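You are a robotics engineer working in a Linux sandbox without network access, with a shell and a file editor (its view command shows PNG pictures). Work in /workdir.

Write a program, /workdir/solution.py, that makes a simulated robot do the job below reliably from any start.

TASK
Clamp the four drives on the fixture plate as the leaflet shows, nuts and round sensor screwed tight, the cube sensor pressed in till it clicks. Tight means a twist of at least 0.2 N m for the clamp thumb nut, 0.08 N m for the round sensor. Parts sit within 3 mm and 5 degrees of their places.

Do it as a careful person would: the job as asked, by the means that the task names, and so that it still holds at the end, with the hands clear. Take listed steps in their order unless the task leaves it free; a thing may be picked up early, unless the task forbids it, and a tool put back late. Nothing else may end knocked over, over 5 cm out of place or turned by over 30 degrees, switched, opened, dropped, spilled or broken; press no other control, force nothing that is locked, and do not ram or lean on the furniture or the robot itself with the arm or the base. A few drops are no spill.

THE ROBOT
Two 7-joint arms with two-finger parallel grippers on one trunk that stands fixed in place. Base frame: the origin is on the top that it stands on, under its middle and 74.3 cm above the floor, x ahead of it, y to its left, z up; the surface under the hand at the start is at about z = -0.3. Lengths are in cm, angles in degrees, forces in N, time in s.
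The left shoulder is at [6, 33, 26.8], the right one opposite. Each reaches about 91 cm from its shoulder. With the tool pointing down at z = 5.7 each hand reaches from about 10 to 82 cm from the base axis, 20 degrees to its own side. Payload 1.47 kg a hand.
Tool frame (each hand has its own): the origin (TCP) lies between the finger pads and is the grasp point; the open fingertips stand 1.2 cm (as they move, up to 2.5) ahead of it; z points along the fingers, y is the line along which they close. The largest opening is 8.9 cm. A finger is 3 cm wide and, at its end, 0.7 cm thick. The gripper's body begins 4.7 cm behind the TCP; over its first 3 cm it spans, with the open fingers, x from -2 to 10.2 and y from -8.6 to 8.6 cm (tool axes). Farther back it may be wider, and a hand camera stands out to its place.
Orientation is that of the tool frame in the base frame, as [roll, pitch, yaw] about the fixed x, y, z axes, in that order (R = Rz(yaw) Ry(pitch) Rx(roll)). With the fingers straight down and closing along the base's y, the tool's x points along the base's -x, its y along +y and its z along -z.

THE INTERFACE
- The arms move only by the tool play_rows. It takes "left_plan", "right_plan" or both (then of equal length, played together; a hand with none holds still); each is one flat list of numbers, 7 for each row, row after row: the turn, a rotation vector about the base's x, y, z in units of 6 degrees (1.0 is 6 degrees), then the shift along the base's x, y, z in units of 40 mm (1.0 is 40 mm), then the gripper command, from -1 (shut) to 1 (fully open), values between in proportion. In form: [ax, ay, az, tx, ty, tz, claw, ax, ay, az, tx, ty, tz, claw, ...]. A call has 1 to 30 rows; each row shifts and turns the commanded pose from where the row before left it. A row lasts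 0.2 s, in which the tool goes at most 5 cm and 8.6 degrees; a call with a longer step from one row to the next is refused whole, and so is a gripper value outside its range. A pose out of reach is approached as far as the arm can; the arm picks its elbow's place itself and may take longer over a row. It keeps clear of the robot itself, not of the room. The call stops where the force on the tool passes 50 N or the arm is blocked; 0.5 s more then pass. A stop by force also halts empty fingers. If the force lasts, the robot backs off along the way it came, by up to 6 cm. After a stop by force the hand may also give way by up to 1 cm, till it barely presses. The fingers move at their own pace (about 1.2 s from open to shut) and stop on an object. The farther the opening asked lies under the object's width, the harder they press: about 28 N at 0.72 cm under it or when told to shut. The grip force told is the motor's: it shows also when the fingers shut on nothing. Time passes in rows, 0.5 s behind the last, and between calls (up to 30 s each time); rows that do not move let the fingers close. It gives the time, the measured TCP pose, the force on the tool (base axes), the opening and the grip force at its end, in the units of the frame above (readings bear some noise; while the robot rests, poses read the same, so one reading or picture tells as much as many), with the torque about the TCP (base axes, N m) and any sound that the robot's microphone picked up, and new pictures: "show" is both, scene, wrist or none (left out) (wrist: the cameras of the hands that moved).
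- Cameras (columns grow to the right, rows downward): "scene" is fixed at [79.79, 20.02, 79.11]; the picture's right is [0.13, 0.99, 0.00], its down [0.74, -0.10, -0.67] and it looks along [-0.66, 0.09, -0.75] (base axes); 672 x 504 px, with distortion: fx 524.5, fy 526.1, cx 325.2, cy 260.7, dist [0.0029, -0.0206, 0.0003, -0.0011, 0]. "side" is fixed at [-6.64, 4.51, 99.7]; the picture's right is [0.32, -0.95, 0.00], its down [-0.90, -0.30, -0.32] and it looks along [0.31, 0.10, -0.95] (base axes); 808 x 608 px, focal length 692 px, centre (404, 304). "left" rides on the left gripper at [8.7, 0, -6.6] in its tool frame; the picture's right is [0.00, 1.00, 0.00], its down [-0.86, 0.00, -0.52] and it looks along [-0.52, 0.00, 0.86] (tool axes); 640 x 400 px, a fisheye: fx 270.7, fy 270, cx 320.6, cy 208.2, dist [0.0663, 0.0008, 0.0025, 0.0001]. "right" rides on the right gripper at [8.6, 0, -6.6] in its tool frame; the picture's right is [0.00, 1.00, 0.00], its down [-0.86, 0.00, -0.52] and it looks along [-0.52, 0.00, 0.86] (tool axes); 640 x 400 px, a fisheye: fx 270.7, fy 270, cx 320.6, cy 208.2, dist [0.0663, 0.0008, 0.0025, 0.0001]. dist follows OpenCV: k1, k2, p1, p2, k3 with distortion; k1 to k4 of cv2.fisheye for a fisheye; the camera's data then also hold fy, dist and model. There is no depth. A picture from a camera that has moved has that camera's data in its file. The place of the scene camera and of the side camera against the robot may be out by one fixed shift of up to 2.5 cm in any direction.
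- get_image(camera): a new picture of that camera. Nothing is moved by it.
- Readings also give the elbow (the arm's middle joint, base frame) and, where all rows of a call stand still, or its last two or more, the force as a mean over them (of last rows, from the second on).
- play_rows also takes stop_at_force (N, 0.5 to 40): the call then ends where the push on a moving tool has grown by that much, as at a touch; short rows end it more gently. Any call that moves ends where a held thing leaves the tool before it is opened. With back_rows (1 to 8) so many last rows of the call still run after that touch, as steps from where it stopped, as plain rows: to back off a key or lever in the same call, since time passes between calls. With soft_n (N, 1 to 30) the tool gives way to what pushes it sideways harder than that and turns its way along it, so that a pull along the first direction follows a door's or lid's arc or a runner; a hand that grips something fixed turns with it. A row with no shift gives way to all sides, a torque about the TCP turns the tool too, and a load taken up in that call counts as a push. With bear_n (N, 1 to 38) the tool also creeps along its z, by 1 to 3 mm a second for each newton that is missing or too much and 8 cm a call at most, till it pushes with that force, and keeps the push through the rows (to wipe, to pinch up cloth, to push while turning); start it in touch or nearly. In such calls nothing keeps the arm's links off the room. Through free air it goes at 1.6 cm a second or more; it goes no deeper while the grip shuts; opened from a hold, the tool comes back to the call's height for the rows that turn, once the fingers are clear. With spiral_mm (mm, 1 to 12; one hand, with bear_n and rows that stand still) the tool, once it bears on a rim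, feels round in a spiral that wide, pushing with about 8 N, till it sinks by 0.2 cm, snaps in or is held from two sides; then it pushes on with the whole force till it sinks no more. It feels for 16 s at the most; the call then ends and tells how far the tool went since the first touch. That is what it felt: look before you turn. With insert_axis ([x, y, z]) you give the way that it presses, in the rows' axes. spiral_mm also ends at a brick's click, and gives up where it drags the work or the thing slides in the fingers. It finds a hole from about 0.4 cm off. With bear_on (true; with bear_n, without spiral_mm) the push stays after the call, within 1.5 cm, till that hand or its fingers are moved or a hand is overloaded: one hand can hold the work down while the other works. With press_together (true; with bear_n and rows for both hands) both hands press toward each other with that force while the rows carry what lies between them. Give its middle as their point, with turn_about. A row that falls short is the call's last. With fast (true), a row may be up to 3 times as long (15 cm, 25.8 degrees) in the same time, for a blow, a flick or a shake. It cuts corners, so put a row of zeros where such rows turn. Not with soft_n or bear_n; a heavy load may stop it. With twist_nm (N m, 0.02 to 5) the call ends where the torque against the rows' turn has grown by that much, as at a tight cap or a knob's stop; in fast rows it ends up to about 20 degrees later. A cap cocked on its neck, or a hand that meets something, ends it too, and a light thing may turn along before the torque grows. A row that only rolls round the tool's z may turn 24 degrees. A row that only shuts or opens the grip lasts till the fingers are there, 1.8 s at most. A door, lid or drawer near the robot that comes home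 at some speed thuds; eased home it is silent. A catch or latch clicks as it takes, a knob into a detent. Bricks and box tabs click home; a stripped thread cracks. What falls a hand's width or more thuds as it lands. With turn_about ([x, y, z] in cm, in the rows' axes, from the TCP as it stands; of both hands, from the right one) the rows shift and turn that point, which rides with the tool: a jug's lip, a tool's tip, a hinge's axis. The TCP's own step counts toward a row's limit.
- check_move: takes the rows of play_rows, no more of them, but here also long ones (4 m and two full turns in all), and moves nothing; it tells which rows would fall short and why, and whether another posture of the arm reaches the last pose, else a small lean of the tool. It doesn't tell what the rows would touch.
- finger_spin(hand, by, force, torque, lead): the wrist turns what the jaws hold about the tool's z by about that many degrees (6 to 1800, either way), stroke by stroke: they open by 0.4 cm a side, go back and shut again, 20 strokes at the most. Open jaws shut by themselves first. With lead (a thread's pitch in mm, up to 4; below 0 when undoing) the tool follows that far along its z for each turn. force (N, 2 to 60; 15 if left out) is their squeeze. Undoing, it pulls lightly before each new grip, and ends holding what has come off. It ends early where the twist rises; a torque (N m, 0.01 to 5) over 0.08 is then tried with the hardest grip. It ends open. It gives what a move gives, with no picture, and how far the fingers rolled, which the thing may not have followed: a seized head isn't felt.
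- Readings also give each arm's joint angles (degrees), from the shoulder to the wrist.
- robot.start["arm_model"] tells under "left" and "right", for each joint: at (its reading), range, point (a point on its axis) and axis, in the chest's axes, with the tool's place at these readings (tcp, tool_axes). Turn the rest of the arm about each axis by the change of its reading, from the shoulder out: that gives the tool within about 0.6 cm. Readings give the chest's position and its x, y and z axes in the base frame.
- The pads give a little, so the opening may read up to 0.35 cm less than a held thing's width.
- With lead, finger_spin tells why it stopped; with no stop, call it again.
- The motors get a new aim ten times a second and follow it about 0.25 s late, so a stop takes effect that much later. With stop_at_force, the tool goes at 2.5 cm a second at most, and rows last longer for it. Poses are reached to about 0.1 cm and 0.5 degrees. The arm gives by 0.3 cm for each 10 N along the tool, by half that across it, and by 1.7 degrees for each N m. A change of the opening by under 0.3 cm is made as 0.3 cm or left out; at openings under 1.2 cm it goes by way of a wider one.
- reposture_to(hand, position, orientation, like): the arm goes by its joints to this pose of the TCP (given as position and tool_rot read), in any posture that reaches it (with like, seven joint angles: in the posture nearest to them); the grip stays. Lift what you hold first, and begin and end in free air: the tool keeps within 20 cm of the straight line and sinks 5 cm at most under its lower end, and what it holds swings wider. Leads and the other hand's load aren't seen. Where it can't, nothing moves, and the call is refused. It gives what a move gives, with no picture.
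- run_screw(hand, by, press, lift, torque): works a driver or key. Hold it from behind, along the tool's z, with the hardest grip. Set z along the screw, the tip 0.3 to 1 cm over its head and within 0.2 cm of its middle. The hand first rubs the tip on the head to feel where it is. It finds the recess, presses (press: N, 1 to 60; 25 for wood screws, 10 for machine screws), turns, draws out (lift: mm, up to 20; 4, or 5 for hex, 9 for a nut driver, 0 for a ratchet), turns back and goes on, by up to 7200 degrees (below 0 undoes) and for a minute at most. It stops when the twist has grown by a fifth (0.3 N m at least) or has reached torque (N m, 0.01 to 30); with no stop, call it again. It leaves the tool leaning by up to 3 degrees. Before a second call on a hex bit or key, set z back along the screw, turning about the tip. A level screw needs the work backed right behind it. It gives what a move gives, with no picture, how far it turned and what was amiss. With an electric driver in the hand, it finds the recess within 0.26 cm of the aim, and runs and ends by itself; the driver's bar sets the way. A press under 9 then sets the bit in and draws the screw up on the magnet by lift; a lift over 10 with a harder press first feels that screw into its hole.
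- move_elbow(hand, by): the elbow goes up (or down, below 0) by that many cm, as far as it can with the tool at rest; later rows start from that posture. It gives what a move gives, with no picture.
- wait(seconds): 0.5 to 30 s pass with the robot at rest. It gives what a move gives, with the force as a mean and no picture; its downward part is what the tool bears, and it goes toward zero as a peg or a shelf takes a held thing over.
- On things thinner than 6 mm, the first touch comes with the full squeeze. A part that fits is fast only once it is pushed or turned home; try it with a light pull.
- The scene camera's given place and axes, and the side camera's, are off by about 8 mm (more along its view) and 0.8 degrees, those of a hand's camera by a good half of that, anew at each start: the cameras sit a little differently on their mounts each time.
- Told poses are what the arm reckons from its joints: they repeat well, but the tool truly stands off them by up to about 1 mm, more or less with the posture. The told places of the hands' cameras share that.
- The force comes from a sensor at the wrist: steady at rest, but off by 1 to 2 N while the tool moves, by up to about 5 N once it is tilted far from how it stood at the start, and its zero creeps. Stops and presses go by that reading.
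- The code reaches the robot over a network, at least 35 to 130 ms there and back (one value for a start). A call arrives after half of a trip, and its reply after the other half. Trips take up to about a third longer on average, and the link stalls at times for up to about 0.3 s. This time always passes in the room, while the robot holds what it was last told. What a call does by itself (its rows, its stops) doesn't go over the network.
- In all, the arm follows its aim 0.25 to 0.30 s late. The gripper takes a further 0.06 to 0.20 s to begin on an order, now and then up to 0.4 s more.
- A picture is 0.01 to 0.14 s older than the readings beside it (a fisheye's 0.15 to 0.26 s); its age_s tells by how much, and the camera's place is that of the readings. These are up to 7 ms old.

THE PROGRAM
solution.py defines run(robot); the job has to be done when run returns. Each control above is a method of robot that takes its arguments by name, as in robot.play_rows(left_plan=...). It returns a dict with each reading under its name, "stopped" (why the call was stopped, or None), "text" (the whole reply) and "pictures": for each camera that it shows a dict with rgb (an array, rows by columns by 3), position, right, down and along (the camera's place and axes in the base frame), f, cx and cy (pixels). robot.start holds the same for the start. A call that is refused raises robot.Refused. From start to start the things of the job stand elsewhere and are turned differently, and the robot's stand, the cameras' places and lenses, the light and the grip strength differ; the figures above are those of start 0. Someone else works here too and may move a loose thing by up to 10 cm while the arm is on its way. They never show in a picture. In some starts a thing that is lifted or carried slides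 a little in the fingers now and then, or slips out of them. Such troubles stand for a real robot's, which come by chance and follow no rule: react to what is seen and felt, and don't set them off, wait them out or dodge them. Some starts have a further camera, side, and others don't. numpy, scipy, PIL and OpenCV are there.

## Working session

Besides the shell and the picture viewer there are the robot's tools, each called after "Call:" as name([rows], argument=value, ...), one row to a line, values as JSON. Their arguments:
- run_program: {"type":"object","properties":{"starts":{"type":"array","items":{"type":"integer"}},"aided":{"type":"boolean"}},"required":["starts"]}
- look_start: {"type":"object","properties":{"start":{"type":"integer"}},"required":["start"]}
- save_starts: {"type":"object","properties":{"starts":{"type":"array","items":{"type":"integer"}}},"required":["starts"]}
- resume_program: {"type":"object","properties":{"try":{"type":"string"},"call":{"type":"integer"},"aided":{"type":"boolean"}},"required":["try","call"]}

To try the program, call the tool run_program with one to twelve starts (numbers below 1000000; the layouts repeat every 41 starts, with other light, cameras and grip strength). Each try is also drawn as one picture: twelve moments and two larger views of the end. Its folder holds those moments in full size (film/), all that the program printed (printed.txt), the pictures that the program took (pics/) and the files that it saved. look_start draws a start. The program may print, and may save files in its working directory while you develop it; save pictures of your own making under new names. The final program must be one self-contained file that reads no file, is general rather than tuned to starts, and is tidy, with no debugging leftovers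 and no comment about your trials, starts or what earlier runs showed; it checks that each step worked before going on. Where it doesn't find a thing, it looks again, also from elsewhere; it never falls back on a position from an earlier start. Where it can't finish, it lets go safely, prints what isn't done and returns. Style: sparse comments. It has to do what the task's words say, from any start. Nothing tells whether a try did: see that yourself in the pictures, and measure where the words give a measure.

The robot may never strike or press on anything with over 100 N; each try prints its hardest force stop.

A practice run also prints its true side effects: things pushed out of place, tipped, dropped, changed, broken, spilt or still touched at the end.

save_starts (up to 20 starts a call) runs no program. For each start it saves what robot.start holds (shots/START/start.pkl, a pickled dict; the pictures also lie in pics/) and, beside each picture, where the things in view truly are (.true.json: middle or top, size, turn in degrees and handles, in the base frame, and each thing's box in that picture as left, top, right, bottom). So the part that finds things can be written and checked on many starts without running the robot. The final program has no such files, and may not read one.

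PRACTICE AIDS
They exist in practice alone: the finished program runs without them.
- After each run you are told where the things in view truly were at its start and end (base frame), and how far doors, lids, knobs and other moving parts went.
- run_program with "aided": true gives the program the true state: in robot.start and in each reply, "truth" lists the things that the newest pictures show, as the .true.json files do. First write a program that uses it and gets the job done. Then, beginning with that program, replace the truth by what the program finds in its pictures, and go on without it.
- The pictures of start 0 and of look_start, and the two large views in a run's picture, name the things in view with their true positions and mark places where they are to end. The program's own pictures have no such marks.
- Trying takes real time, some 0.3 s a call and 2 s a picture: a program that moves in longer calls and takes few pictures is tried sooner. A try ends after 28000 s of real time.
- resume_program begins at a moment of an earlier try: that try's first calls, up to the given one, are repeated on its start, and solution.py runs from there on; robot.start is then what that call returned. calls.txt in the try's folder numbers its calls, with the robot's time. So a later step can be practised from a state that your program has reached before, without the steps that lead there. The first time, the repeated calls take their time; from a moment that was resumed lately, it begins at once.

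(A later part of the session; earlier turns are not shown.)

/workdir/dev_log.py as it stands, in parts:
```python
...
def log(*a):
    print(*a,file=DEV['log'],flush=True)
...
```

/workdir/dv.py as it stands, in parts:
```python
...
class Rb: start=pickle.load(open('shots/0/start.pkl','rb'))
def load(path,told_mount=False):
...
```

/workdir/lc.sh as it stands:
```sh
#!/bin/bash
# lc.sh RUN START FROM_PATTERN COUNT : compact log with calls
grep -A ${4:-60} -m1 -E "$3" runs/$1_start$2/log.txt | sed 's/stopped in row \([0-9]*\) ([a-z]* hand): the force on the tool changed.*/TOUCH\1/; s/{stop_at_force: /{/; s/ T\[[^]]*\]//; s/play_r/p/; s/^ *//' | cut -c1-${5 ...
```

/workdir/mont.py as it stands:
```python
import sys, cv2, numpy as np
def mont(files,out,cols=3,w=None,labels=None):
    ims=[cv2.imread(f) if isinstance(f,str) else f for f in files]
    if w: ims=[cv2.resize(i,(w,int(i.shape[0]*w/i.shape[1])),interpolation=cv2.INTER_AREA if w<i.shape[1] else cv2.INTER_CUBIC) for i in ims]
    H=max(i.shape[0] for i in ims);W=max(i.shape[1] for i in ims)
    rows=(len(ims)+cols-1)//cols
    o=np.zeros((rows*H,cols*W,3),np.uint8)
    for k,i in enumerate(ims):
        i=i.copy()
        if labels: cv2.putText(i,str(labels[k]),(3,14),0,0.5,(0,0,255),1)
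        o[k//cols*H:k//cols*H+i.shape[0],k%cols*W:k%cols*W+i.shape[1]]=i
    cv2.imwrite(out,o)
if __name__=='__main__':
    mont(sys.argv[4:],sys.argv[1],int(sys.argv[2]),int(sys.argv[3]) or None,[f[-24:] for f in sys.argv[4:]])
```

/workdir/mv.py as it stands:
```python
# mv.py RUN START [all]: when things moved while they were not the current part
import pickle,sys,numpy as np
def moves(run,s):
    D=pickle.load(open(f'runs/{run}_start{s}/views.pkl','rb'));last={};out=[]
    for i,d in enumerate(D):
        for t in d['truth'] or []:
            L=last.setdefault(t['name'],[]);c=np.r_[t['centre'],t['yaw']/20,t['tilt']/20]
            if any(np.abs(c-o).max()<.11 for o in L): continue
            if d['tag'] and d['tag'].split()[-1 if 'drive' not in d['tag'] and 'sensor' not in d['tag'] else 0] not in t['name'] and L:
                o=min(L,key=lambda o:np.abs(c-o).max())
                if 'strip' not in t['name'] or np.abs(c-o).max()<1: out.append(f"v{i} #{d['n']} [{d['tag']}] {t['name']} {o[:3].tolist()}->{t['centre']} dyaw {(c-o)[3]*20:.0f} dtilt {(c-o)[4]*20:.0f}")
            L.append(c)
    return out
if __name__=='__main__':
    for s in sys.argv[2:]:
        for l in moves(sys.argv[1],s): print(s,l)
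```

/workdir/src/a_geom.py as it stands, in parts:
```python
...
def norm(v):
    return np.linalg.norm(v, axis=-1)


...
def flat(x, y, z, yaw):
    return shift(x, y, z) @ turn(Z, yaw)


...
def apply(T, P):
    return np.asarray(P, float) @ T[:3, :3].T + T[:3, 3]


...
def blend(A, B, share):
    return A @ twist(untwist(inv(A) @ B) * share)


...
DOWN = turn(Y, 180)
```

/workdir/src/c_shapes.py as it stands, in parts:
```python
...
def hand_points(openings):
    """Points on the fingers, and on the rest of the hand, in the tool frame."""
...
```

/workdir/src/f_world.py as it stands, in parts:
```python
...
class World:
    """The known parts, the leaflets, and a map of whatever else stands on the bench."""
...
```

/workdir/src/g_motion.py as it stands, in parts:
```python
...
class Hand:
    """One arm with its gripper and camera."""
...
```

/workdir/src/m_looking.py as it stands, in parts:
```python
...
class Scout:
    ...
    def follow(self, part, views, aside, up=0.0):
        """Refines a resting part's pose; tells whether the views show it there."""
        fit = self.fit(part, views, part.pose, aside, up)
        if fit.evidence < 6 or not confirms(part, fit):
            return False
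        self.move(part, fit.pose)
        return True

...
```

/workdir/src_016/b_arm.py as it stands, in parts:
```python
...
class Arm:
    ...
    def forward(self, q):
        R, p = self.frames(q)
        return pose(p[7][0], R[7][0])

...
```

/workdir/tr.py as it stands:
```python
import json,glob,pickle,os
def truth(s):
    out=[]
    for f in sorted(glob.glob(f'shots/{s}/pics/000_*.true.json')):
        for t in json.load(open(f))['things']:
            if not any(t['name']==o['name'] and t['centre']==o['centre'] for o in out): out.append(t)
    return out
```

```bash
cd /workdir && python3 mv.py 022 0 2 3 6 7 42 2>&1 | cut -c1-200 | head -40; for s in 0 2 3 6 7 42; do echo "== $s"; awk '/STEP first comb/{exit} {print}' runs/022_start$s/log.txt | awk '/^  offer /{b=""} {b=b"\n"$0} /finger/{print b; exit}' | sed 's/stopped in row \([0-9]*\) ([a-z]* hand): the force on the tool changed.*/TOUCH\1/; s/{stop_at_force: /{/; s/ T\[[^]]*\]//; s/ r\[[^]]*\]//; s/play_r/p/; s/^ *//' | cut -c1-120 | awk 'NR<8||/offered|finger/'; done
```

```text
2 v61 #317 [first sleeve] cube sensor [27.0, 10.0, 0.4]->[27.0, 10.0, 0.4] dyaw -35 dtilt 0
2 v73 #414 [clamp bar] fixture plate [29.4, 23.4, 4.7]->[29.4, 23.1, 4.7] dyaw 1 dtilt 0
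2 v73 #414 [clamp bar] comb block [24.6, 23.2, 1.8]->[24.5, 22.9, 1.8] dyaw 1 dtilt 0
2 v73 #414 [clamp bar] red test drive [29.2, 27.2, 4.6]->[29.2, 27.0, 4.6] dyaw 1 dtilt 0
2 v73 #414 [clamp bar] yellow test drive [29.3, 24.6, 4.6]->[29.2, 24.4, 4.6] dyaw 1 dtilt 0
2 v73 #414 [clamp bar] blue test drive [29.4, 21.9, 4.6]->[29.4, 21.7, 4.6] dyaw 1 dtilt 0
2 v73 #414 [clamp bar] green test drive [29.6, 19.4, 4.6]->[29.5, 19.2, 4.6] dyaw 1 dtilt 0
2 v73 #414 [clamp bar] spacer sleeve [29.3, 30.5, 4.5]->[29.2, 30.2, 4.5] dyaw 0 dtilt 0
2 v73 #414 [clamp bar] spacer sleeve [29.6, 16.1, 4.5]->[29.6, 15.9, 4.5] dyaw 0 dtilt 0
2 v73 #414 [clamp bar] round sensor [24.4, 15.8, 3.0]->[24.4, 15.5, 3.0] dyaw 1 dtilt 0
3 v28 #164 [first comb] clamp thumb nut [18.1, 19.6, 0.6]->[14.1, 20.0, 0.6] dyaw 39 dtilt 0
6 v35 #164 [round sensor] fixture plate [23.4, 46.2, 5.5]->[26.0, 46.6, 5.5] dyaw 0 dtilt 0
7 v90 #455 [second thumb nut] fixture plate [20.6, 53.3, 5.0]->[20.5, 53.1, 5.0] dyaw 1 dtilt 0
7 v90 #455 [second thumb nut] comb block [18.9, 57.7, 2.2]->[18.7, 57.6, 2.2] dyaw 0 dtilt 0
7 v90 #455 [second thumb nut] spacer sleeve [13.9, 50.7, 4.9]->[13.8, 50.5, 4.9] dyaw 0 dtilt 0
42 v45 #241 [yellow drive] comb block [20.1, 5.9, 2.3]->[20.1, 5.7, 2.3] dyaw -1 dtilt 0
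42 v79 #404 [first thumb nut] fixture plate [22.4, 10.1, 5.1]->[22.4, 10.4, 5.1] dyaw -1 dtilt 0
42 v79 #404 [first thumb nut] comb block [24.7, 14.4, 2.3]->[24.8, 14.6, 2.3] dyaw -1 dtilt 0
42 v79 #404 [first thumb nut] comb block [20.1, 5.9, 2.3]->[20.0, 6.1, 2.3] dyaw -2 dtilt 0
42 v79 #404 [first thumb nut] red test drive [18.9, 11.8, 5.1]->[19.0, 12.2, 5.1] dyaw -1 dtilt 0
42 v79 #404 [first thumb nut] yellow test drive [21.3, 10.7, 5.1]->[21.3, 11.0, 5.1] dyaw -1 dtilt 0
42 v79 #404 [first thumb nut] blue test drive [23.6, 9.5, 5.1]->[23.6, 9.7, 5.1] dyaw -1 dtilt 0
42 v79 #404 [first thumb nut] spacer sleeve [16.0, 13.4, 4.9]->[16.1, 13.8, 4.9] dyaw -1 dtilt 0
42 v79 #404 [first thumb nut] clamp bar [22.4, 10.1, 9.4]->[22.4, 10.3, 9.4] dyaw -1 dtilt 0
42 v79 #404 [first thumb nut] round sensor [26.5, 2.1, 3.4]->[26.3, 2.2, 3.4] dyaw -1 dtilt 0
42 v84 #432 [second thumb nut] green test drive [25.8, 8.2, 5.1]->[25.8, 8.4, 5.1] dyaw -1 dtilt 0
== 0

offer [10.06  5.61  5.55]
#85 177.7 r p1 {8} p[10.04,5.67,6.89] F[0.3,0.0,-0.1] w1.6/27.9  
#86 179.4 r p7 {4} p[10.03,5.6,5.84] F[0.1,0.1,0.5] w1.6/28.4  TOUCH6
#87 180.2 r p1  p[10.03,5.6,5.84] F[0.1,-1.0,3.0] w1.6/28.1  
#88 181.4 r p3 {4} p[10.04,5.57,5.84] F[0.8,-0.8,0.3] w1.6/28.3  TOUCH3
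offered [-0.02 -0.04  0.29]
#89 186.1 r finger {by: 10,torque: 0.12,lead: 0.6} p[10.04,5.57,5.83] F[0.0,0.1,0.1] w2.48/0.1 q[81,3,3,146,0,31,57] d0 
== 2

offer [24.49 15.94  4.69]
#83 160.9 r p1 {8} p[24.43,15.8,6.08] F[0.0,-0.4,-0.1] w1.6/27.5  
#84 162.7 r p7 {4} p[24.43,15.86,5.04] F[-0.1,-0.4,0.4] w1.6/28.0  TOUCH6
#85 163.6 r p1  p[24.43,15.86,5.04] F[-0.4,-1.4,2.4] w1.6/27.5  
#86 164.8 r p2 {4} p[24.46,15.83,5.04] F[0.5,-1.0,0.2] w1.6/27.7  TOUCH2
offered [-0.03 -0.11  0.35]
#87 170.7 r finger {by: 45,torque: 0.12,lead: 0.6} p[24.36,15.77,5.07] F[0.4,-0.1,0.0] w2.48/0.0 q[42,28,29,116,-19,41,-
== 3

offer [23.82 10.41  5.39]
#107 190.1 r p1 {8} p[23.73,10.38,6.69] F[0.2,-0.4,0.1] w1.61/27.3  
#108 191.5 r p6 {4} p[23.65,10.42,6.23] F[-0.3,0.1,0.7] w1.61/27.9  TOUCH4
#109 192.3 r p1  p[23.68,10.39,6.26] F[-2.2,0.4,3.3] w1.61/27.4  
#110 193.2 r p2 {4} p[23.78,10.34,6.67] F[0.2,-0.3,-0.1] w1.61/28.0  
#111 194.0 r p1 {8} p[23.88,10.35,6.66] F[0.2,-0.3,-0.2] w1.61/27.9  
offered [-0.2  -0.09  0.56]
#119 207.1 r finger {by: 45,torque: 0.12,lead: 0.6} p[23.63,10.41,5.94] F[0.0,0.0,0.6] w2.48/0.1 q[37,18,30,128,-13,37,-
== 6

offer [15.7  50.97  5.78]
#150 268.8 l p1 {8} p[15.62,50.97,7.1] F[0.6,-0.2,0.0] w1.57/28.2  
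#151 271.0 l p7 {4} p[15.62,50.96,6.03] F[0.2,0.2,0.9] w1.57/27.9  TOUCH6
#152 271.8 l p1  p[15.62,50.96,6.03] F[0.1,-0.4,3.5] w1.57/28.3  
#153 273.0 l p3 {4} p[15.61,50.96,6.04] F[0.5,0.3,0.1] w1.57/27.8  TOUCH3
offered [-0.09 -0.01  0.26]
#154 278.9 l finger {by: 45,torque: 0.12,lead: 0.6} p[15.64,51.03,6.06] F[0.3,0.1,0.4] w2.43/0.1 q[64,85,-105,174,74,86,
== 7

offer [11.9  55.52  5.3 ]
#130 220.2 l p1 {8} p[11.84,55.58,6.64] F[-0.2,0.1,0.2] w1.61/27.6  
#131 221.9 l p7 {4} p[11.82,55.52,5.59] F[-0.3,0.0,0.7] w1.61/28.5  TOUCH6
#132 222.8 l p1  p[11.82,55.52,5.59] F[-0.8,-1.1,3.5] w1.61/27.6  
#133 224.0 l p3 {4} p[11.78,55.48,5.59] F[0.1,-2.6,0.3] w1.61/28.1  TOUCH3
offered [-0.12 -0.04  0.29]
#134 229.9 l finger {by: 45,torque: 0.12,lead: 0.6} p[11.76,55.53,5.58] F[0.0,-0.1,0.0] w2.48/0.1 q[-70,-28,-8,176,-7,32
== 42

offer [26.6   2.12  5.36]
#104 187.8 l p1 {8} p[26.61,2.11,6.65] F[0.5,-0.2,0.3] w1.58/28.2  
#105 189.5 l p7 {4} p[26.61,2.07,5.65] F[0.3,0.1,1.3] w1.58/28.0  TOUCH6
#106 190.3 l p1  p[26.61,2.07,5.65] F[-0.4,1.0,3.8] w1.58/27.7  
#107 191.3 l p2 {4} p[26.61,2.07,5.66] F[0.5,-0.1,0.5] w1.58/28.0  TOUCH2
offered [ 0.01 -0.05  0.3 ]
#108 197.1 l finger {by: 45,torque: 0.12,lead: 0.6} p[26.59,2.07,5.64] F[0.5,-0.1,0.7] w2.48/0.1 q[34,1,22,149,0,30,-106
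```

```bash
cd /workdir && ./lc.sh 022 3 "#10[01] " 30 | sed 's/ r\[[^]]*\]//' | cut -c1-150 | head -22; ./lc.sh 022 6 "#154 " 22 330 | cut -c1-290; for s in 0 2 3 6 7 42; do echo $s $(grep -c 'torque: 0.12' runs/022_start$s/log.txt) $(grep STEP runs/022_start$s/log.txt | awk '{print $NF}'); done
```

```text
#100 180.4 r p7  p[15.56,4.78,16.94] F[0.2,-0.1,0.0] w1.61/28.0  
#101 182.1 r repost  p[23.7,10.61,16.98] F[0.3,0.0,-0.1] w1.61/27.7 q[26,5,43,122,-4,54,-102] d2 
fit v23 fixture plate 1 0.2 e0.68 p0.99 s0.67 n336 moved [ 0.01 -0.14  0.  ] off[ 0.19  0.01 -0.05] yaw0.2 tilt0.0/0
load v23 close e0.55 n59 wide e0.56  by [0.06 0.02 0.  ] 0.6 off[-0.21  0.04  0.24] yaw-61.6 tilt0.5/0
#104 188.1 r p21 {5.0} p[23.72,10.39,6.68] F[0.4,-0.3,0.3] w1.61/27.6  
load v24 close e0.53 n59 wide e0.54  by [0.01 0.02 0.  ] 0.4 off[-0.14  0.04  0.18] yaw-61.6 tilt0.4/1
fit v24 fixture plate 2 0.12 e0.62 p0.96 s0.60 n640 moved [-0.03  0.    0.01] off[ 0.16  0.01 -0.05] yaw0.4 tilt0.0/0
offer [23.82 10.41  5.39]
#107 190.1 r p1 {8} p[23.73,10.38,6.69] F[0.2,-0.4,0.1] w1.61/27.3  
#108 191.5 r p6 {4} p[23.65,10.42,6.23] F[-0.3,0.1,0.7] w1.61/27.9  TOUCH4
#109 192.3 r p1  p[23.68,10.39,6.26] F[-2.2,0.4,3.3] w1.61/27.4  
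#110 193.2 r p2 {4} p[23.78,10.34,6.67] F[0.2,-0.3,-0.1] w1.61/28.0  
#111 194.0 r p1 {8} p[23.88,10.35,6.66] F[0.2,-0.3,-0.2] w1.61/27.9  
#112 195.2 r p6 {4} p[23.91,10.4,6.35] F[0.2,-0.7,0.6] w1.61/28.1  TOUCH3
#113 196.0 r p1  p[23.92,10.37,6.35] F[-0.2,0.6,2.4] w1.61/28.1  
#114 197.0 r p2 {4} p[23.83,10.34,6.79] F[0.4,0.0,0.2] w1.61/27.5  
#115 197.8 r p1 {8} p[23.64,10.36,6.78] F[0.1,0.0,0.0] w1.61/27.4  
#116 199.4 r p7 {8} p[23.59,10.35,5.95] F[-0.3,0.3,1.1] w1.61/28.3  TOUCH5
#117 200.2 r p1  p[23.59,10.35,5.95] F[-0.7,-1.0,3.3] w1.61/28.5  
#118 201.2 r p2 {4} p[23.62,10.32,5.95] F[0.4,-2.0,0.9] w1.61/27.8  TOUCH2
offered [-0.2  -0.09  0.56]
#119 207.1 r finger {by: 45,torque: 0.12,lead: 0.6} p[23.63,10.41,5.94] F[0.0,0.0,0.6] w2.48/0.1 q[37,18,30,128,-13,37,-51] d0 fingers rolled: 45.0 | 
#154 278.9 l finger {by: 45,torque: 0.12,lead: 0.6} p[15.64,51.03,6.06] r[-179.7,-0.2,48.5] F[0.3,0.1,0.4] w2.43/0.1 q[64,85,-105,174,74,86,-62] d0 fingers rolled: 45.0 | strokes: 1
#155 282.0 l p12  p[15.63,51.01,6.08] r[179.9,-0.6,138.7] F[0.5,0.1,0.2] w2.43/0.0  
#156 295.0 l finger {by: 90,torque: 0.12,lead: 0.6} p[15.56,50.95,6.02] r[179.8,-0.5,108.6] F[0.8,-0.2,0.3] w2.43/0.0 q[64,88,-104,175,76,89,-2] d0 fingers rolled: 90.0 | strokes: 2
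#157 296.5 l p4  p[15.61,50.98,6.07] r[179.9,-0.3,138.5] F[1.0,0.1,0.3] w2.43/0.0  
#158 310.2 l finger {by: 90,torque: 0.12,lead: 0.6} p[15.58,50.94,5.98] r[-179.9,-0.6,108.2] F[0.6,-0.3,0.3] w2.43/0.1 q[64,91,-103,174,77,92,-3] d0 fingers rolled: 90.0 | strokes: 2
#159 311.6 l p4  p[15.6,50.9,5.99] r[179.9,-0.4,138.4] F[0.5,0.0,0.8] w2.43/0.0  
#160 364.3 l finger {by: 90,torque: 0.12,lead: 0.6} p[15.58,50.95,5.38] r[179.9,0.1,173.4] F[0.2,0.1,0.2] w0.0/17.6 q[62,94,-100,174,80,95,61] d0 fingers rolled: 0.0 | strokes: 0 | stopped: the grip shut on nothing
#161 365.8 l p1  p[15.58,50.95,5.38] r[179.9,0.1,173.4] F[0.5,0.2,0.4] w2.82/0.1  
#162 368.0 l p8 {8} p[15.53,50.91,9.39] r[179.9,0.1,173.4] F[0.3,0.1,0.1] w2.82/0.0  
fit v35 fixture plate 1 0.15 e0.23 p0.62 s0.14 n254 moved [0.11 0.26 0.  ] off[-2.49 -0.21  0.03] yaw0.0 tilt0.0/0
fit v35 round sensor 1 0.1 e0.17 p0.15 s0.02 n56 moved [ 0.04  0.11 -0.03] off[-2.57 -0.43 -0.27] yaw-24.0 tilt4.0/0
#165 371.1 l p5  p[15.55,50.93,16.36] r[179.9,0.1,173.4] F[0.3,-0.1,0.1] w2.82/0.0  
TROUBLE the round sensor is not seen in its seat
LOCATE round sensor
#166 373.9 l repost  p[-13.12,80.67,27.14] r[168.2,-0.9,160.2] F[0.2,0.0,-0.3] w2.82/0.1 q[-37,1,-78,112,10,59,41] d0 
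#167 376.3 l repost  p[15.7,57.92,19.52] r[-179.9,-6.2,89.9] F[0.3,-0.1,0.3] w2.82/0.1 q[-68,-46,1,162,-2,59,23] d1 
#168 378.2 l p1  p[15.71,57.94,19.53] r[-180.0,-6.2,89.9] F[0.2,0.1,0.2] w8.9/0.0  
#171 381.4 l repost  p[22.86,50.9,19.53] r[-179.8,-5.9,-0.3] F[0.3,0.1,0.2] w8.9/0.1 q[-21,-56,-26,162,-20,67,-30] d0 
#174 384.8 l repost  p[15.73,48.73,19.53] r[179.9,-6.2,-90.0] F[0.2,0.1,0.3] w8.9/0.0 q[8,-90,-46,159,-41,106,-96] d0 
#177 390.7 l repost  p[8.58,50.85,19.56] r[-179.8,-5.9,-179.8] F[0.3,-0.2,0.3] w8.9/0.1 q[-88,-65,12,167,5,79,96] d1 
fit v39 fixture plate 4 0.25 e0.30 p0.85 s0.26 n1305 moved [-0.13  0.33  0.  ] off[-2.73 -0.14  0.03] yaw-0.2 tilt0.0/0
fit v39 round sensor 4 0.25 e0.11 p0.11 s0.01 n139 moved [ 0.19  0.14 -0.07] off[-2.41 -0.4  -0.31] yaw-22.9 tilt3.4/0
fit v39 round sensor 4 0.25 e0.02 p0.05 s0.00 n42 moved [ 0.02  0.08 -0.12] off[ -2.77 -35.79  -2.77] yaw-51.3 tilt1.0/0
0 55 46.8 559.6 607.5 650.5 722.8 779.4 831.5 872.0 910.9 946.6 988.7 1189.5 1388.2
2 13 51.8 316.4 380.5 422.6 478.1 535.0 576.6 620.2 658.8 695.6 853.4 1062.2 1262.5
3 13 46.8 349.8
6 20 72.8 636.8 699.5 893.7 936.3 974.2 1045.2 1085.4 1160.0 1256.3 1292.1
7 13 67.7 371.9 414.1 452.2 487.8 522.8 558.7 594.1 629.2 688.3 722.2 908.9 1104.6
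42 13 48.5 336.9 378.2 415.7 462.8 505.7 540.5 593.5 635.3 669.1 706.0 895.3 1090.6
```

```bash
cd /workdir && grep -B1 -m1 "CHECK base" runs/018_start14/log.txt | head -1 | cut -c1-200; cat > t34.py <<'E'
from dv import *
import re
R=dict(Rb.start);W=World();h=Hand(Rb,'left',R,W)
L=open('runs/018_start14/log.txt').readlines();i=[k for k,l in enumerate(L) if 'CHECK base' in l]
q0=np.array(eval(re.search(r' q(\[.*?\])',L[i[0]-2])[1]),float) if ' q[' in L[i[0]-2] else None;print(q0)
for k in i:
    m=re.match(r'CHECK base z(\d) yaw(\S+) .*short: row ([\d, ]+)\(row \d: (.*?); short by (\S+) cm and (\S+) deg',L[k])
    if not m: print(L[k][:80]);continue
    z,yaw=int(m[1]),int(m[2])
    if m[3].strip()!='3': print(z,yaw,m[3],m[4][:30],m[5],m[6]);continue
    s=float(m[5])/2**.5;Ts=[h.arm.forward(q0),flat(20,19,17,yaw)@DOWN,flat(20,19,z,yaw)@DOWN,flat(10+s,29-s,z,yaw)@DOWN];q=q0
    for A,B in zip(Ts,Ts[1:]):
        for t in np.linspace(0,1,30): q=h.arm.follow(q,blend(A,B,t))[0][0]
    P=apply(Ts[-1],np.concatenate(hand_points((2.8,))));r=np.hypot(P[:,0]-6,P[:,1]-33)
    print(z,yaw,m[4][-10:],'radius %.1f'%norm(Ts[-1][:2,3]-[6,33]),q.round(),'hand %.1f at z %.1f'%(r.min(),P[r.argmin(),2]))
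E
python3 t34.py
```

```text
   #8 20.8 l play_r1  p[17.97,21.01,17.02] r[-180.0,0.1,179.9] F[0.0,0.0,0.0] T[0.0,-0.01,0.0] w2.76/0.0  
[105. -38. -38. 154. 154. -60.  86.]
2 -175 1, 2, 3  the arm would meet the robot's 2.4 147.0
2 -135 1, 2, 3  the arm would meet the robot's 2.2 107.0
2 -90 bot's body radius 15.3 [141. -40. -75. 173. 112. -42.  42.] hand 9.2 at z 12.0
2 -45 bot's body radius 17.9 [144. -20. -82. 163. 133. -28.  60.] hand 7.4 at z 12.0
2 0 bot's body radius 13.1 [107. -12. -49. 169. 154. -21.  84.] hand 7.6 at z 8.0
2 45 bot's body radius 14.6 [101.  -6. -49. 165. 166. -20. 110.] hand 8.1 at z 7.1
2 90 bot's body radius 11.9 [ 79. -10. -27. 170. 167. -19. 156.] hand 6.9 at z 6.7
2 135 1, 2, 3  joint 5, 7 at its end (1 is at 0.3 11.0
6 -175 1, 2, 3  the arm would meet the robot's 2.4 147.0
6 -135 1, 2, 3  the arm would meet the robot's 2.2 107.0
6 -90 bot's body radius 13.7 [132. -50. -60. 174. 124. -53.  35.] hand 8.1 at z 16.0
6 -45 bot's body radius 17.6 [128. -30. -65. 163. 136. -40.  58.] hand 7.1 at z 16.0
6 0 bot's body radius 11.9 [102. -29. -38. 172. 149. -36.  93.] hand 6.7 at z 22.0
6 45 bot's body radius 13.4 [ 91. -21. -34. 167. 158. -32. 122.] hand 6.9 at z 11.1
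6 90 bot's body radius 11.6 [ 76. -22. -21. 170. 165. -32. 159.] hand 6.6 at z 10.7
6 135 1, 2, 3  joint 5, 7 at its end (1 is at 0.3 11.0
```

```bash
cd /workdir && cat > t35.py <<'E'
# load-vs-plate error at each offer, in tool axes
import sys,re,numpy as np,collections,glob
from scipy.spatial.transform import Rotation
np.set_printoptions(precision=2,suppress=True,linewidth=200)
V=lambda s:np.array(s.replace(',',' ').split(),float)
rows=collections.defaultdict(list)
for f in sys.argv[1:]:
    out=[]
    for l in open(f+'/log.txt'):
        if l.startswith('STEP'): k=l.split(' call')[0][5:].replace('first ','').replace('second ','');k='drive' if 'drive' in k else k
        m=re.match(r'   #.* r\[(.*?)\]',l)
        if m: R=Rotation.from_euler('xyz',V(m[1]),degrees=True).as_matrix()
        m=re.match(r'  fit v\d+ (.*?) 2 0.08 .*off\[(.*?)\]',l)
        if m: pick=V(m[2])@R;by=np.zeros(3);ld=None
        m=re.match(r'  load.*by \[(.*?)\].*off\[(.*?)\]',l)
        if m: by+=V(m[1]);ld=V(m[2])@R;slid='SLID' in l
        m=re.match(r'  fit v\d+ (fixture plate|clamp bar) 2 (0.12|0.05) .*off\[(.*?)\]',l)
        if m: pl=V(m[3])@R;n=0
        if re.match(r'   #.*stop_at_force: [48]}.*stopped',l): n=globals().get('n',0)+1
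        m=re.match(r'  offered \[(.*?)\]',l)
        if (m or 'does not go into' in l) and globals().get('pl') is not None and ld is not None:
            rows[k].append(np.r_[pick[:2],by,ld[:2],pl[:2],(ld-pl)[:2]]);out.append('%s %.2f,%.2f%s'%(k[:5],*(ld-pl)[:2],'!' if not m else '*%d'%n if n>1+(k[:3] in('rou','thu')) else ''));pl=None
    print(f[5:],' | '.join(out))
print('pick xy, by xyz, load xy, plate xy, diff xy')
for k,r in rows.items(): print(k[:6],len(r),np.mean(r,0),'sd',np.std(r,0))
E
python3 t35.py runs/022_start{0,2,3,6,7,42}; ./lc.sh 022 2 "STEP clamp bar" 34 | sed 's/ r\[[^]]*\]//' | cut -c1-150
```

```text
022_start0 round -0.07,-0.01 | comb -0.07,-0.15*3 | comb -0.10,-0.03 | drive -0.03,0.04 | drive -0.16,-0.09*2 | drive -0.13,-0.04 | drive -0.13,-0.08 | sleev -0.06,-0.02 | sleev -0.06,-0.01 | clamp -0.04,-0.00*3 | thumb -0.04,-0.03 | thumb -0.03,-0.05 | cube  -0.02,0.05*2
022_start2 round 0.11,-0.02 | comb -0.09,-0.06*5 | comb 0.03,-0.01*2 | drive -0.05,-0.07 | drive 0.02,-0.04 | drive 0.01,0.03 | drive -0.00,0.03 | sleev 0.06,0.08 | sleev 0.05,0.04 | clamp 0.14,0.16! | clamp 0.05,-0.04 | thumb 0.00,-0.06 | thumb 0.14,-0.01 | cube  -0.16,0.03
022_start3 round 0.30,-0.00*4
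022_start6 round 0.02,0.00 | comb -0.01,0.10*2 | comb 0.06,0.11 | drive 0.03,0.00 | drive 0.10,-0.02 | drive -0.15,0.01 | drive 0.02,0.04 | sleev -0.04,-0.04 | sleev 0.03,0.04 | clamp -0.02,-0.06
022_start7 round 0.07,-0.08 | comb 0.02,0.04*2 | comb -0.09,-0.07 | drive 0.03,0.08 | drive -0.00,0.12 | drive -0.06,0.01 | drive -0.00,-0.04 | sleev 0.14,0.05 | sleev -0.06,-0.04 | clamp 0.10,-0.02 | thumb 0.16,-0.01 | thumb 0.07,-0.02 | cube  -0.05,-0.05
022_start42 round 0.06,0.01 | comb 0.07,-0.01*2 | comb 0.07,-0.04 | drive -0.01,-0.06 | drive -0.04,0.01 | drive -0.04,0.02 | drive 0.02,0.03 | sleev 0.03,0.06 | sleev 0.02,-0.02 | clamp 0.03,-0.06 | thumb 0.08,0.05 | thumb 0.13,-0.02 | cube  -0.22,-0.02
pick xy, by xyz, load xy, plate xy, diff xy
round  6 [ 0.01 -0.03  0.   -0.   -0.02 -0.01 -0.02 -0.09  0.    0.08 -0.02] sd [0.03 0.03 0.07 0.03 0.04 0.08 0.04 0.04 0.03 0.11 0.03]
comb 10 [-0.06 -0.01  0.01 -0.   -0.04 -0.05  0.01 -0.04  0.02 -0.01 -0.01] sd [0.04 0.03 0.06 0.04 0.04 0.06 0.05 0.04 0.07 0.07 0.08]
drive 20 [ 0.   -0.04 -0.03 -0.01 -0.01 -0.07 -0.02 -0.04 -0.02 -0.03 -0.  ] sd [0.09 0.05 0.07 0.03 0.07 0.05 0.04 0.04 0.04 0.07 0.05]
sleeve 10 [-0.04  0.   -0.02 -0.01 -0.01 -0.05 -0.01 -0.06 -0.02  0.01  0.02] sd [0.04 0.04 0.06 0.03 0.04 0.06 0.04 0.04 0.03 0.06 0.04]
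clamp  6 [-0.03 -0.01 -0.01 -0.   -0.02 -0.07 -0.01 -0.11 -0.01  0.04 -0.  ] sd [0.05 0.02 0.04 0.02 0.03 0.03 0.02 0.04 0.07 0.06 0.08]
thumb  8 [-0.02 -0.02 -0.02 -0.01 -0.02 -0.02 -0.   -0.09  0.01  0.07 -0.02] sd [0.05 0.04 0.05 0.02 0.03 0.07 0.04 0.09 0.03 0.07 0.03]
cube s 4 [-0.09  0.   -0.03 -0.02 -0.05 -0.1   0.01  0.01  0.01 -0.11  0.  ] sd [0.04 0.05 0.04 0.05 0.07 0.07 0.04 0.02 0.05 0.08 0.04]
STEP clamp bar call 351 t 695.6
PLAN clamp bar sweep 0 ('left', 'cost 3.0', 'open 4.20', 'seat', array([29.52, 23.38,  8.1 ])) 0s
#352 700.4 l repost  p[40.17,32.52,15.68] F[-0.2,-0.3,0.1] w3.0/0.1 q[-17,-20,18,149,8,51,90] d1 
#353 701.8 l p1  p[40.16,32.52,15.67] F[-0.1,-0.5,0.2] w4.2/0.0  
fit v69 clamp bar 1 0.25 e0.88 p0.96 s0.84 n160 moved [-0.04 -0.   -0.  ] off[-0.01 -0.04 -0.1 ] yaw-0.4 tilt0.0/0
#356 708.0 l p21 {5.0} p[40.21,32.53,5.6] F[-0.3,-0.6,0.2] w4.2/0.0  
fit v70 clamp bar 1 0.25 e0.84 p0.99 s0.83 n229 moved [ 0.01 -0.04  0.  ] off[ 0.   -0.08 -0.09] yaw-0.4 tilt0.0/0
fit v70 clamp bar 2 0.08 e0.85 p0.97 s0.83 n389 moved [-0.    0.01  0.  ] off[ 0.   -0.07 -0.09] yaw-0.4 tilt0.0/0
#359 711.9 l p9 {5.0} p[40.17,32.57,1.59] F[-0.3,-0.5,0.5] w4.2/0.1  
#360 713.4 l p1  p[40.18,32.56,1.6] F[-0.1,-0.2,0.4] w3.0/28.0  
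#361 715.1 l p5 {38} p[40.14,32.54,4.1] F[-0.1,-0.4,-1.3] w3.0/27.8  
#362 717.4 l p8  p[40.13,32.54,15.54] F[-0.5,-0.6,-2.0] w3.0/27.7  
#363 718.8 l repost  p[29.43,25.85,15.57] F[-0.3,-0.5,-1.2] w3.0/27.9 q[-9,-47,26,164,21,62,90] d0 
fit v71 fixture plate 1 0.2 e0.55 p0.98 s0.54 n67 moved [-0.22 -0.16 -0.  ] off[-0.1  -0.08 -0.07] yaw-0.9 tilt0.0/0
load v71 close e0.81 n221 wide e0.82  by [ 0.03 -0.01 -0.03] 0.5 off[ 0.01 -0.04 -0.07] yaw0.1 tilt0.4/0
#366 721.7 l p4 {5.0} p[29.34,25.78,13.66] F[-0.5,-0.7,-0.9] w3.0/27.4  
load v72 close e0.83 n232 wide e0.83  by [-0.    0.02 -0.02] 0.1 off[ 0.02 -0.05 -0.05] yaw0.1 tilt0.2/0
fit v72 fixture plate 2 0.12 e0.47 p0.99 s0.47 n171 moved [-0.03 -0.11 -0.  ] off[-0.14 -0.19 -0.07] yaw-1.2 tilt0.0/0
offer [29.26 25.63 10.65]
#369 724.0 l p1 {8} p[29.31,25.62,13.66] F[-0.2,-0.5,-1.1] w3.0/27.8  
#370 725.7 l p12 {4} p[29.35,25.6,12.84] F[-0.3,-0.6,0.0] w3.0/27.9  TOUCH5
#371 727.0 l p3 {10} p[29.22,25.64,13.37] F[-0.4,-0.7,-1.7] w3.0/27.9  
#372 727.9 l p1 {8} p[29.22,25.64,13.35] F[-0.3,-0.7,-1.7] w3.0/28.0  
#373 729.4 l p11 {4} p[29.22,25.6,12.83] F[-0.5,-0.6,-1.1] w3.0/27.3  TOUCH4
#374 730.7 l p3 {10} p[29.15,25.65,13.43] F[-0.1,-0.6,-1.6] w3.0/28.0  
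#375 731.6 l p1 {8} p[29.2,25.82,13.35] F[-0.5,-0.5,-1.5] w3.0/27.8  
#376 734.1 l p11 {8} p[29.3,25.81,11.46] F[-0.4,-0.4,-0.8] w3.0/27.8  TOUCH10
#377 735.2 l p2 {10} p[29.23,25.81,12.03] F[-0.6,-1.4,-2.0] w3.0/28.2  
#378 736.1 l p1 {8} p[29.17,25.75,11.96] F[1.2,6.0,-2.5] w3.0/28.1  
#379 737.5 l p7 {8} p[29.19,25.74,11.61] F[0.1,1.9,-1.2] w3.0/27.7  TOUCH4
#380 738.6 l p2 {10} p[29.1,25.73,12.03] F[0.2,5.6,-4.0] w3.0/27.9  
#381 739.4 l p1 {8} p[29.1,25.72,12.03] F[0.3,5.5,-4.0] w3.0/27.9  
#382 741.0 l p7 {8} p[29.15,25.7,11.63] F[-0.6,2.3,-0.6] w3.0/27.7  TOUCH4
#383 742.0 l p2 {10} p[29.05,25.68,12.05] F[-0.6,5.6,-3.4] w3.0/28.1  
#384 742.9 l p1 {8} p[29.21,25.65,12.07] F[-2.6,6.1,-2.1] w3.0/27.6  
```

```bash
cd /workdir && ls && wc -l src/*
```

```text
__pycache__
ba0.py
base0.py
build.py
cams1.pkl
dev_log.py
dev_truth.py
dv.py
ed.py
exp_flip.py
exp_nut.py
lc.sh
lg.sh
m2.py
m3.py
meas.py
mk.sh
mont.py
mounts.pkl
mv.py
pics
plot_lay.py
resume.py
runs
sh.py
shots
solution.py
src
src_016
start0
t1.py
t10.py
t11.py
t12.py
t13.py
t14.py
t15.py
t16.py
t17.py
t18.py
t19.py
t2.py
t20.py
t21.py
t22.py
t23.py
t24.py
t25.py
t26.py
t27.py
t28.py
t29.py
t3.py
t30.py
t31.py
t32.py
t33.py
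t34.py
t35.py
t4.py
t5.py
t6.py
t7.py
t8.py
t9.py
tr.py
v
x1.py
x2.py
x3.py
x4.py
x5.py
x6.py
   99 src/a_geom.py
  107 src/b_arm.py
  246 src/c_shapes.py
  317 src/d_vision.py
  123 src/f_world.py
  215 src/g_motion.py
  211 src/h_finding.py
  199 src/k_grasps.py
  198 src/m_looking.py
  277 src/n_job.py
 1992 total
```

```bash
cd /workdir && cat src/g_*.py
```

```text
from f_world import *  #dev


# ---------------------------------------------------------------- moving the arms

PARKED = np.array([-80.0, 12, 0, 70, 0, 105, 0])
TRANSIT_FLOOR = 8.0


class Trouble(Exception):
    """A step did not go as planned."""


class NoWay(Trouble):
    """An arm cannot get to a pose."""


class Hand:
    """One arm with its gripper and camera."""

    def __init__(self, robot, name, readings, world):
        self.robot, self.name, self.readings, self.world = robot, name, readings, world
        self.arm = Arm(robot.start["arm_model"][name], np.array(robot.start["chest position"]))
        self.other = None
        self.aim, self.asked = self.pose, FULL_OPENING
        self.mount, self.gains = np.eye(4), np.ones(3)
        self.load = self.held = self.load_width = self.sag = None
        self.heard, self.shunned = "", []

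    def read(self, key):
        return np.array(self.readings[f"{self.name}_{key}"], float)

    @property
    def pose(self):
        return pose(self.read("position"), Rotation.from_euler("xyz", self.read("tool_rot"), degrees=True).as_matrix())

    @property
    def joints(self):
        return self.read("joint angles")

    @property
    def opening(self):
        return float(self.read("gripper_width"))

    def call(self, control, **arguments):
        reply = getattr(self.robot, control)(**arguments)
        self.readings.update(reply)
        self.heard += "".join(line for line in reply["text"].splitlines() if line.startswith("heard"))
        return reply

    def check_load(self):
        if self.load and self.opening < self.load_width - 0.3:
            part, self.load = self.load, None
            part.last_seen = apply(self.pose @ self.held, part.shape.centre)
            raise Trouble(f"the {part.name} slipped out of the fingers")

    def play(self, T, count, **options):
        """Moves the commanded pose to T in so many rows; tells whether the move ran to its end."""
        start, way = self.aim, (T - self.aim)[:3, 3]
        degrees = Rotation.from_matrix(T[:3, :3] @ start[:3, :3].T).as_rotvec(degrees=True)
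        row = np.r_[degrees / 6 / count, way / 4 / count, np.clip(2 * self.asked / FULL_OPENING - 1, -1, 1)].tolist()
        for first in range(0, count, 30):
            reply = self.call("play_rows", **{f"{self.name}_plan": row * min(30, count - first)}, **options)
            if "out of reach" in reply["text"] and not reply["stopped"] and np.any(np.array(gap(self.pose, T)) > (0.25, 3)):
                self.aim = self.pose
                raise NoWay(f"the {self.name} arm does not reach {T[:3, 3].round()}")
            if reply["stopped"]:
                share = np.clip((self.pose - start)[:3, 3] @ way / (way @ way + 1e-9), -0.2, 1)
                reached = pose(start[:3, 3] + share * way, blend(start, T, share)[:3, :3])
                self.aim = reached if gap(reached, self.pose)[0] < 0.3 else self.pose
                break
        else:
            self.aim = T
        self.check_load()
        return self.aim is T

    def line(self, T, speed=15.0, **options):
        distance, angle = gap(self.aim, T)
        return self.play(T, int(max(angle / 8, distance / (0.2 * speed))) + 1, **options)

    def feel(self, T, force=5.0, speed=2.5):
        """Goes straight toward a pose and stops at a touch; tells whether it got there."""
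        return self.line(T, speed, stop_at_force=force)

    def grip(self, opening):
        self.asked = min(opening, FULL_OPENING)
        self.play(self.aim, 1)

    def rest(self):
        self.call("wait", seconds=0.5)
        self.check_load()
        return self.read("wrist_force")

    def look(self):
        self.rest()
        return View(self.call("get_image", camera=self.name)["pictures"][self.name], self)

    def clearance(self, Q, in_transit=False):
        """The least room round the arm in each posture; in transit the hand and its load count in full."""
        C, r, link = self.arm.spheres(Q)
        if in_transit:
            extra = beads((0, -self.opening / 2, 0), (0, self.opening / 2, 0), 2.5, 2)
            if self.load is not None:
                shape = self.load.shape
                P = apply(self.held, shell(shape.centre - shape.half, shape.centre + shape.half, 3.0))
                extra = np.r_[extra, np.c_[P, np.full(len(P), 0.5)]]
            R, p = self.arm.frames(Q)
            C = np.concatenate([C, extra[:, :3] @ R[7].transpose(0, 2, 1) + p[7][:, None]], 1)
            r, link = np.r_[r, extra[:, 3]], np.r_[link, np.full(len(extra), 8)]

        def between(mine, centres, radii):
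            return (norm(C[:, mine, None] - centres[:, None]) - r[mine, None] - radii).min((1, 2))

        out = (link >= 2) & ((link < 7) | in_transit)
        P = C[:, out]
        floor = self.world.level + TRANSIT_FLOOR * in_transit
        room = np.min([self.world.distance(P), P[..., 2] - floor, self.world.robot_distance(P)], 0)
        far, far_radii, _ = self.other.arm.spheres(self.other.joints if in_transit else PARKED)
        return np.min([(room - r[out]).min(1), between(link >= 2, far, far_radii) - 3.5,
                       between(link >= 4, C[:, link <= 1], r[link <= 1]) + 0.5,
                       between(link >= 7, C[:, (link == 2) | (link == 3)], r[(link == 2) | (link == 3)])], 0)

    def strain(self, Q):
        """How poor each posture is; infinite where it cannot be used."""
        room, slack = self.clearance(Q), self.arm.slack(Q)
        cost = (2 * np.maximum(0, 4.5 - room) ** 2 + (np.maximum(0, 1 - slack / 25) ** 2).sum(1) * 8
                + (Q[:, 2] / 70) ** 2 + (Q[:, 4] / 90) ** 2 + 10 * np.maximum(0, 1 - np.abs(Q[:, 5]) / 25) ** 2
                + np.maximum(0, (55 - Q[:, 3]) / 8) ** 2 + 8 * (np.abs(Q[:, 4]) > 100))
        return np.where((room > 1.2) & (slack.min(1) > 3), cost, np.inf)

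    def postures(self, poses, start=None):
        """Postures at the first pose from which straight moves lead through the others, and their strain."""
        first = self.arm.solve(poses[0]) if start is None else np.array([start])
        if start is None and len(first):
            strain = self.strain(first)
            first = first[np.argsort(strain)[:min(30, np.isfinite(strain).sum())]]
        if not len(first):
            return first, np.zeros(0)
        Q, passed, reached = first, [first], np.ones(len(first), bool)
        for A, B in zip(poses, poses[1:]):
            distance, angle = gap(A, B)
            count = int(max(distance / 5, angle / 15)) + 1
            for i in range(count):
                Q, ok = self.arm.follow(Q, blend(A, B, (i + 1) / count))
                reached &= ok
                passed.append(Q)
        strain = np.where(reached, self.strain(np.concatenate(passed)).reshape(len(passed), -1).max(0), np.inf)
        strain += 5 * sum(norm((T - poses[0])[:2, 3]) < 1.5 and gap(T, poses[0])[1] < 14 for T in self.shunned)
        return first[np.isfinite(strain)], strain[np.isfinite(strain)]

    def route(self, goal):
        """Postures through which the joints can go straight to a goal, or None."""
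        start = self.joints
        need = min(1.5, self.clearance(np.array([start, goal]), True).min() - 0.3)

        def free(a, b):
            return self.clearance(np.linspace(a, b, int(np.abs(a - b).max() / 3) + 3), True).min() > need

        if free(start, goal):
            return [goal]
        rng = np.random.default_rng(0)
        vias = start + rng.uniform(0, 1, (400, 1)) * (goal - start) + rng.normal(0, 1, (400, 7)) * rng.uniform(5, 50, (400, 1))
        vias = vias[(self.arm.slack(vias).min(1) > 8) & (self.clearance(vias, True) > 4)]
        vias = vias[np.argsort(norm(vias - start) + norm(vias - goal))][:80]
        outs, ins = [], []
        for via in vias:
            leaves, arrives = free(start, via), free(via, goal)
            if leaves and arrives:
                return [via, goal]
            outs += [via] * int(leaves)
            ins += [via] * int(arrives)
        return next(([a, b, goal] for a, b in itertools.product(outs[:10], ins[:10]) if free(a, b)), None)

    def reposture(self, q):
        """Goes to a posture, in legs short enough for the tool to keep near a straight line."""
        def in_halves():
            return np.abs(self.joints - q).max() > 8 and self.reposture((self.joints + q) / 2) and self.reposture(q)

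        path = self.arm.frames(np.linspace(self.joints, q, 15))[1][7]
        if norm(path - np.linspace(path[0], path[-1], 15)).max() > 16 or path[:, 2].min() < path[[0, -1], 2].min() - 3.5:
            return in_halves()
        T = self.arm.forward(q)
        angles = Rotation.from_matrix(T[:3, :3]).as_euler("xyz", degrees=True)
        try:
            self.call("reposture_to", hand=self.name, position=T[:3, 3].tolist(), orientation=angles.tolist(), like=q.tolist())
        except self.robot.Refused:
            return in_halves()
        arrived = gap(T, self.pose)[0] < 0.4
        self.aim = T if arrived else self.pose
        self.check_load()
        return arrived and np.abs(self.joints - q).max() < 15

    def travel(self, poses):
        """Goes through free air to the first pose, in a posture that suits the straight moves through the others."""
        self.other.park()
        Q, strain = self.postures(poses)
        for _ in range(5):
            if not len(Q):
                break
            best = Q[np.argmin(strain + np.abs(Q - self.joints).max(1) / 60)]
            route = self.route(best)
            if route and all(self.reposture(q) for q in route):
                return
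            unlike = np.abs(Q - best).max(1) > 15
            Q, strain = Q[unlike], strain[unlike]
        self.shunned.append(poses[0])
        raise NoWay(f"the {self.name} arm finds no way to {poses[0][:3, 3].round()}")

    def park(self):
        """Swings the arm out to its own side, clear of the work."""
        goal = np.r_[PARKED[:6], np.clip(self.joints[6], -100, 100)]
        if np.abs(self.joints - goal).max() > 15:
            route = self.route(goal)
            if not (route and all(self.reposture(q) for q in route)):
                raise NoWay(f"the {self.name} arm cannot leave the work")
```

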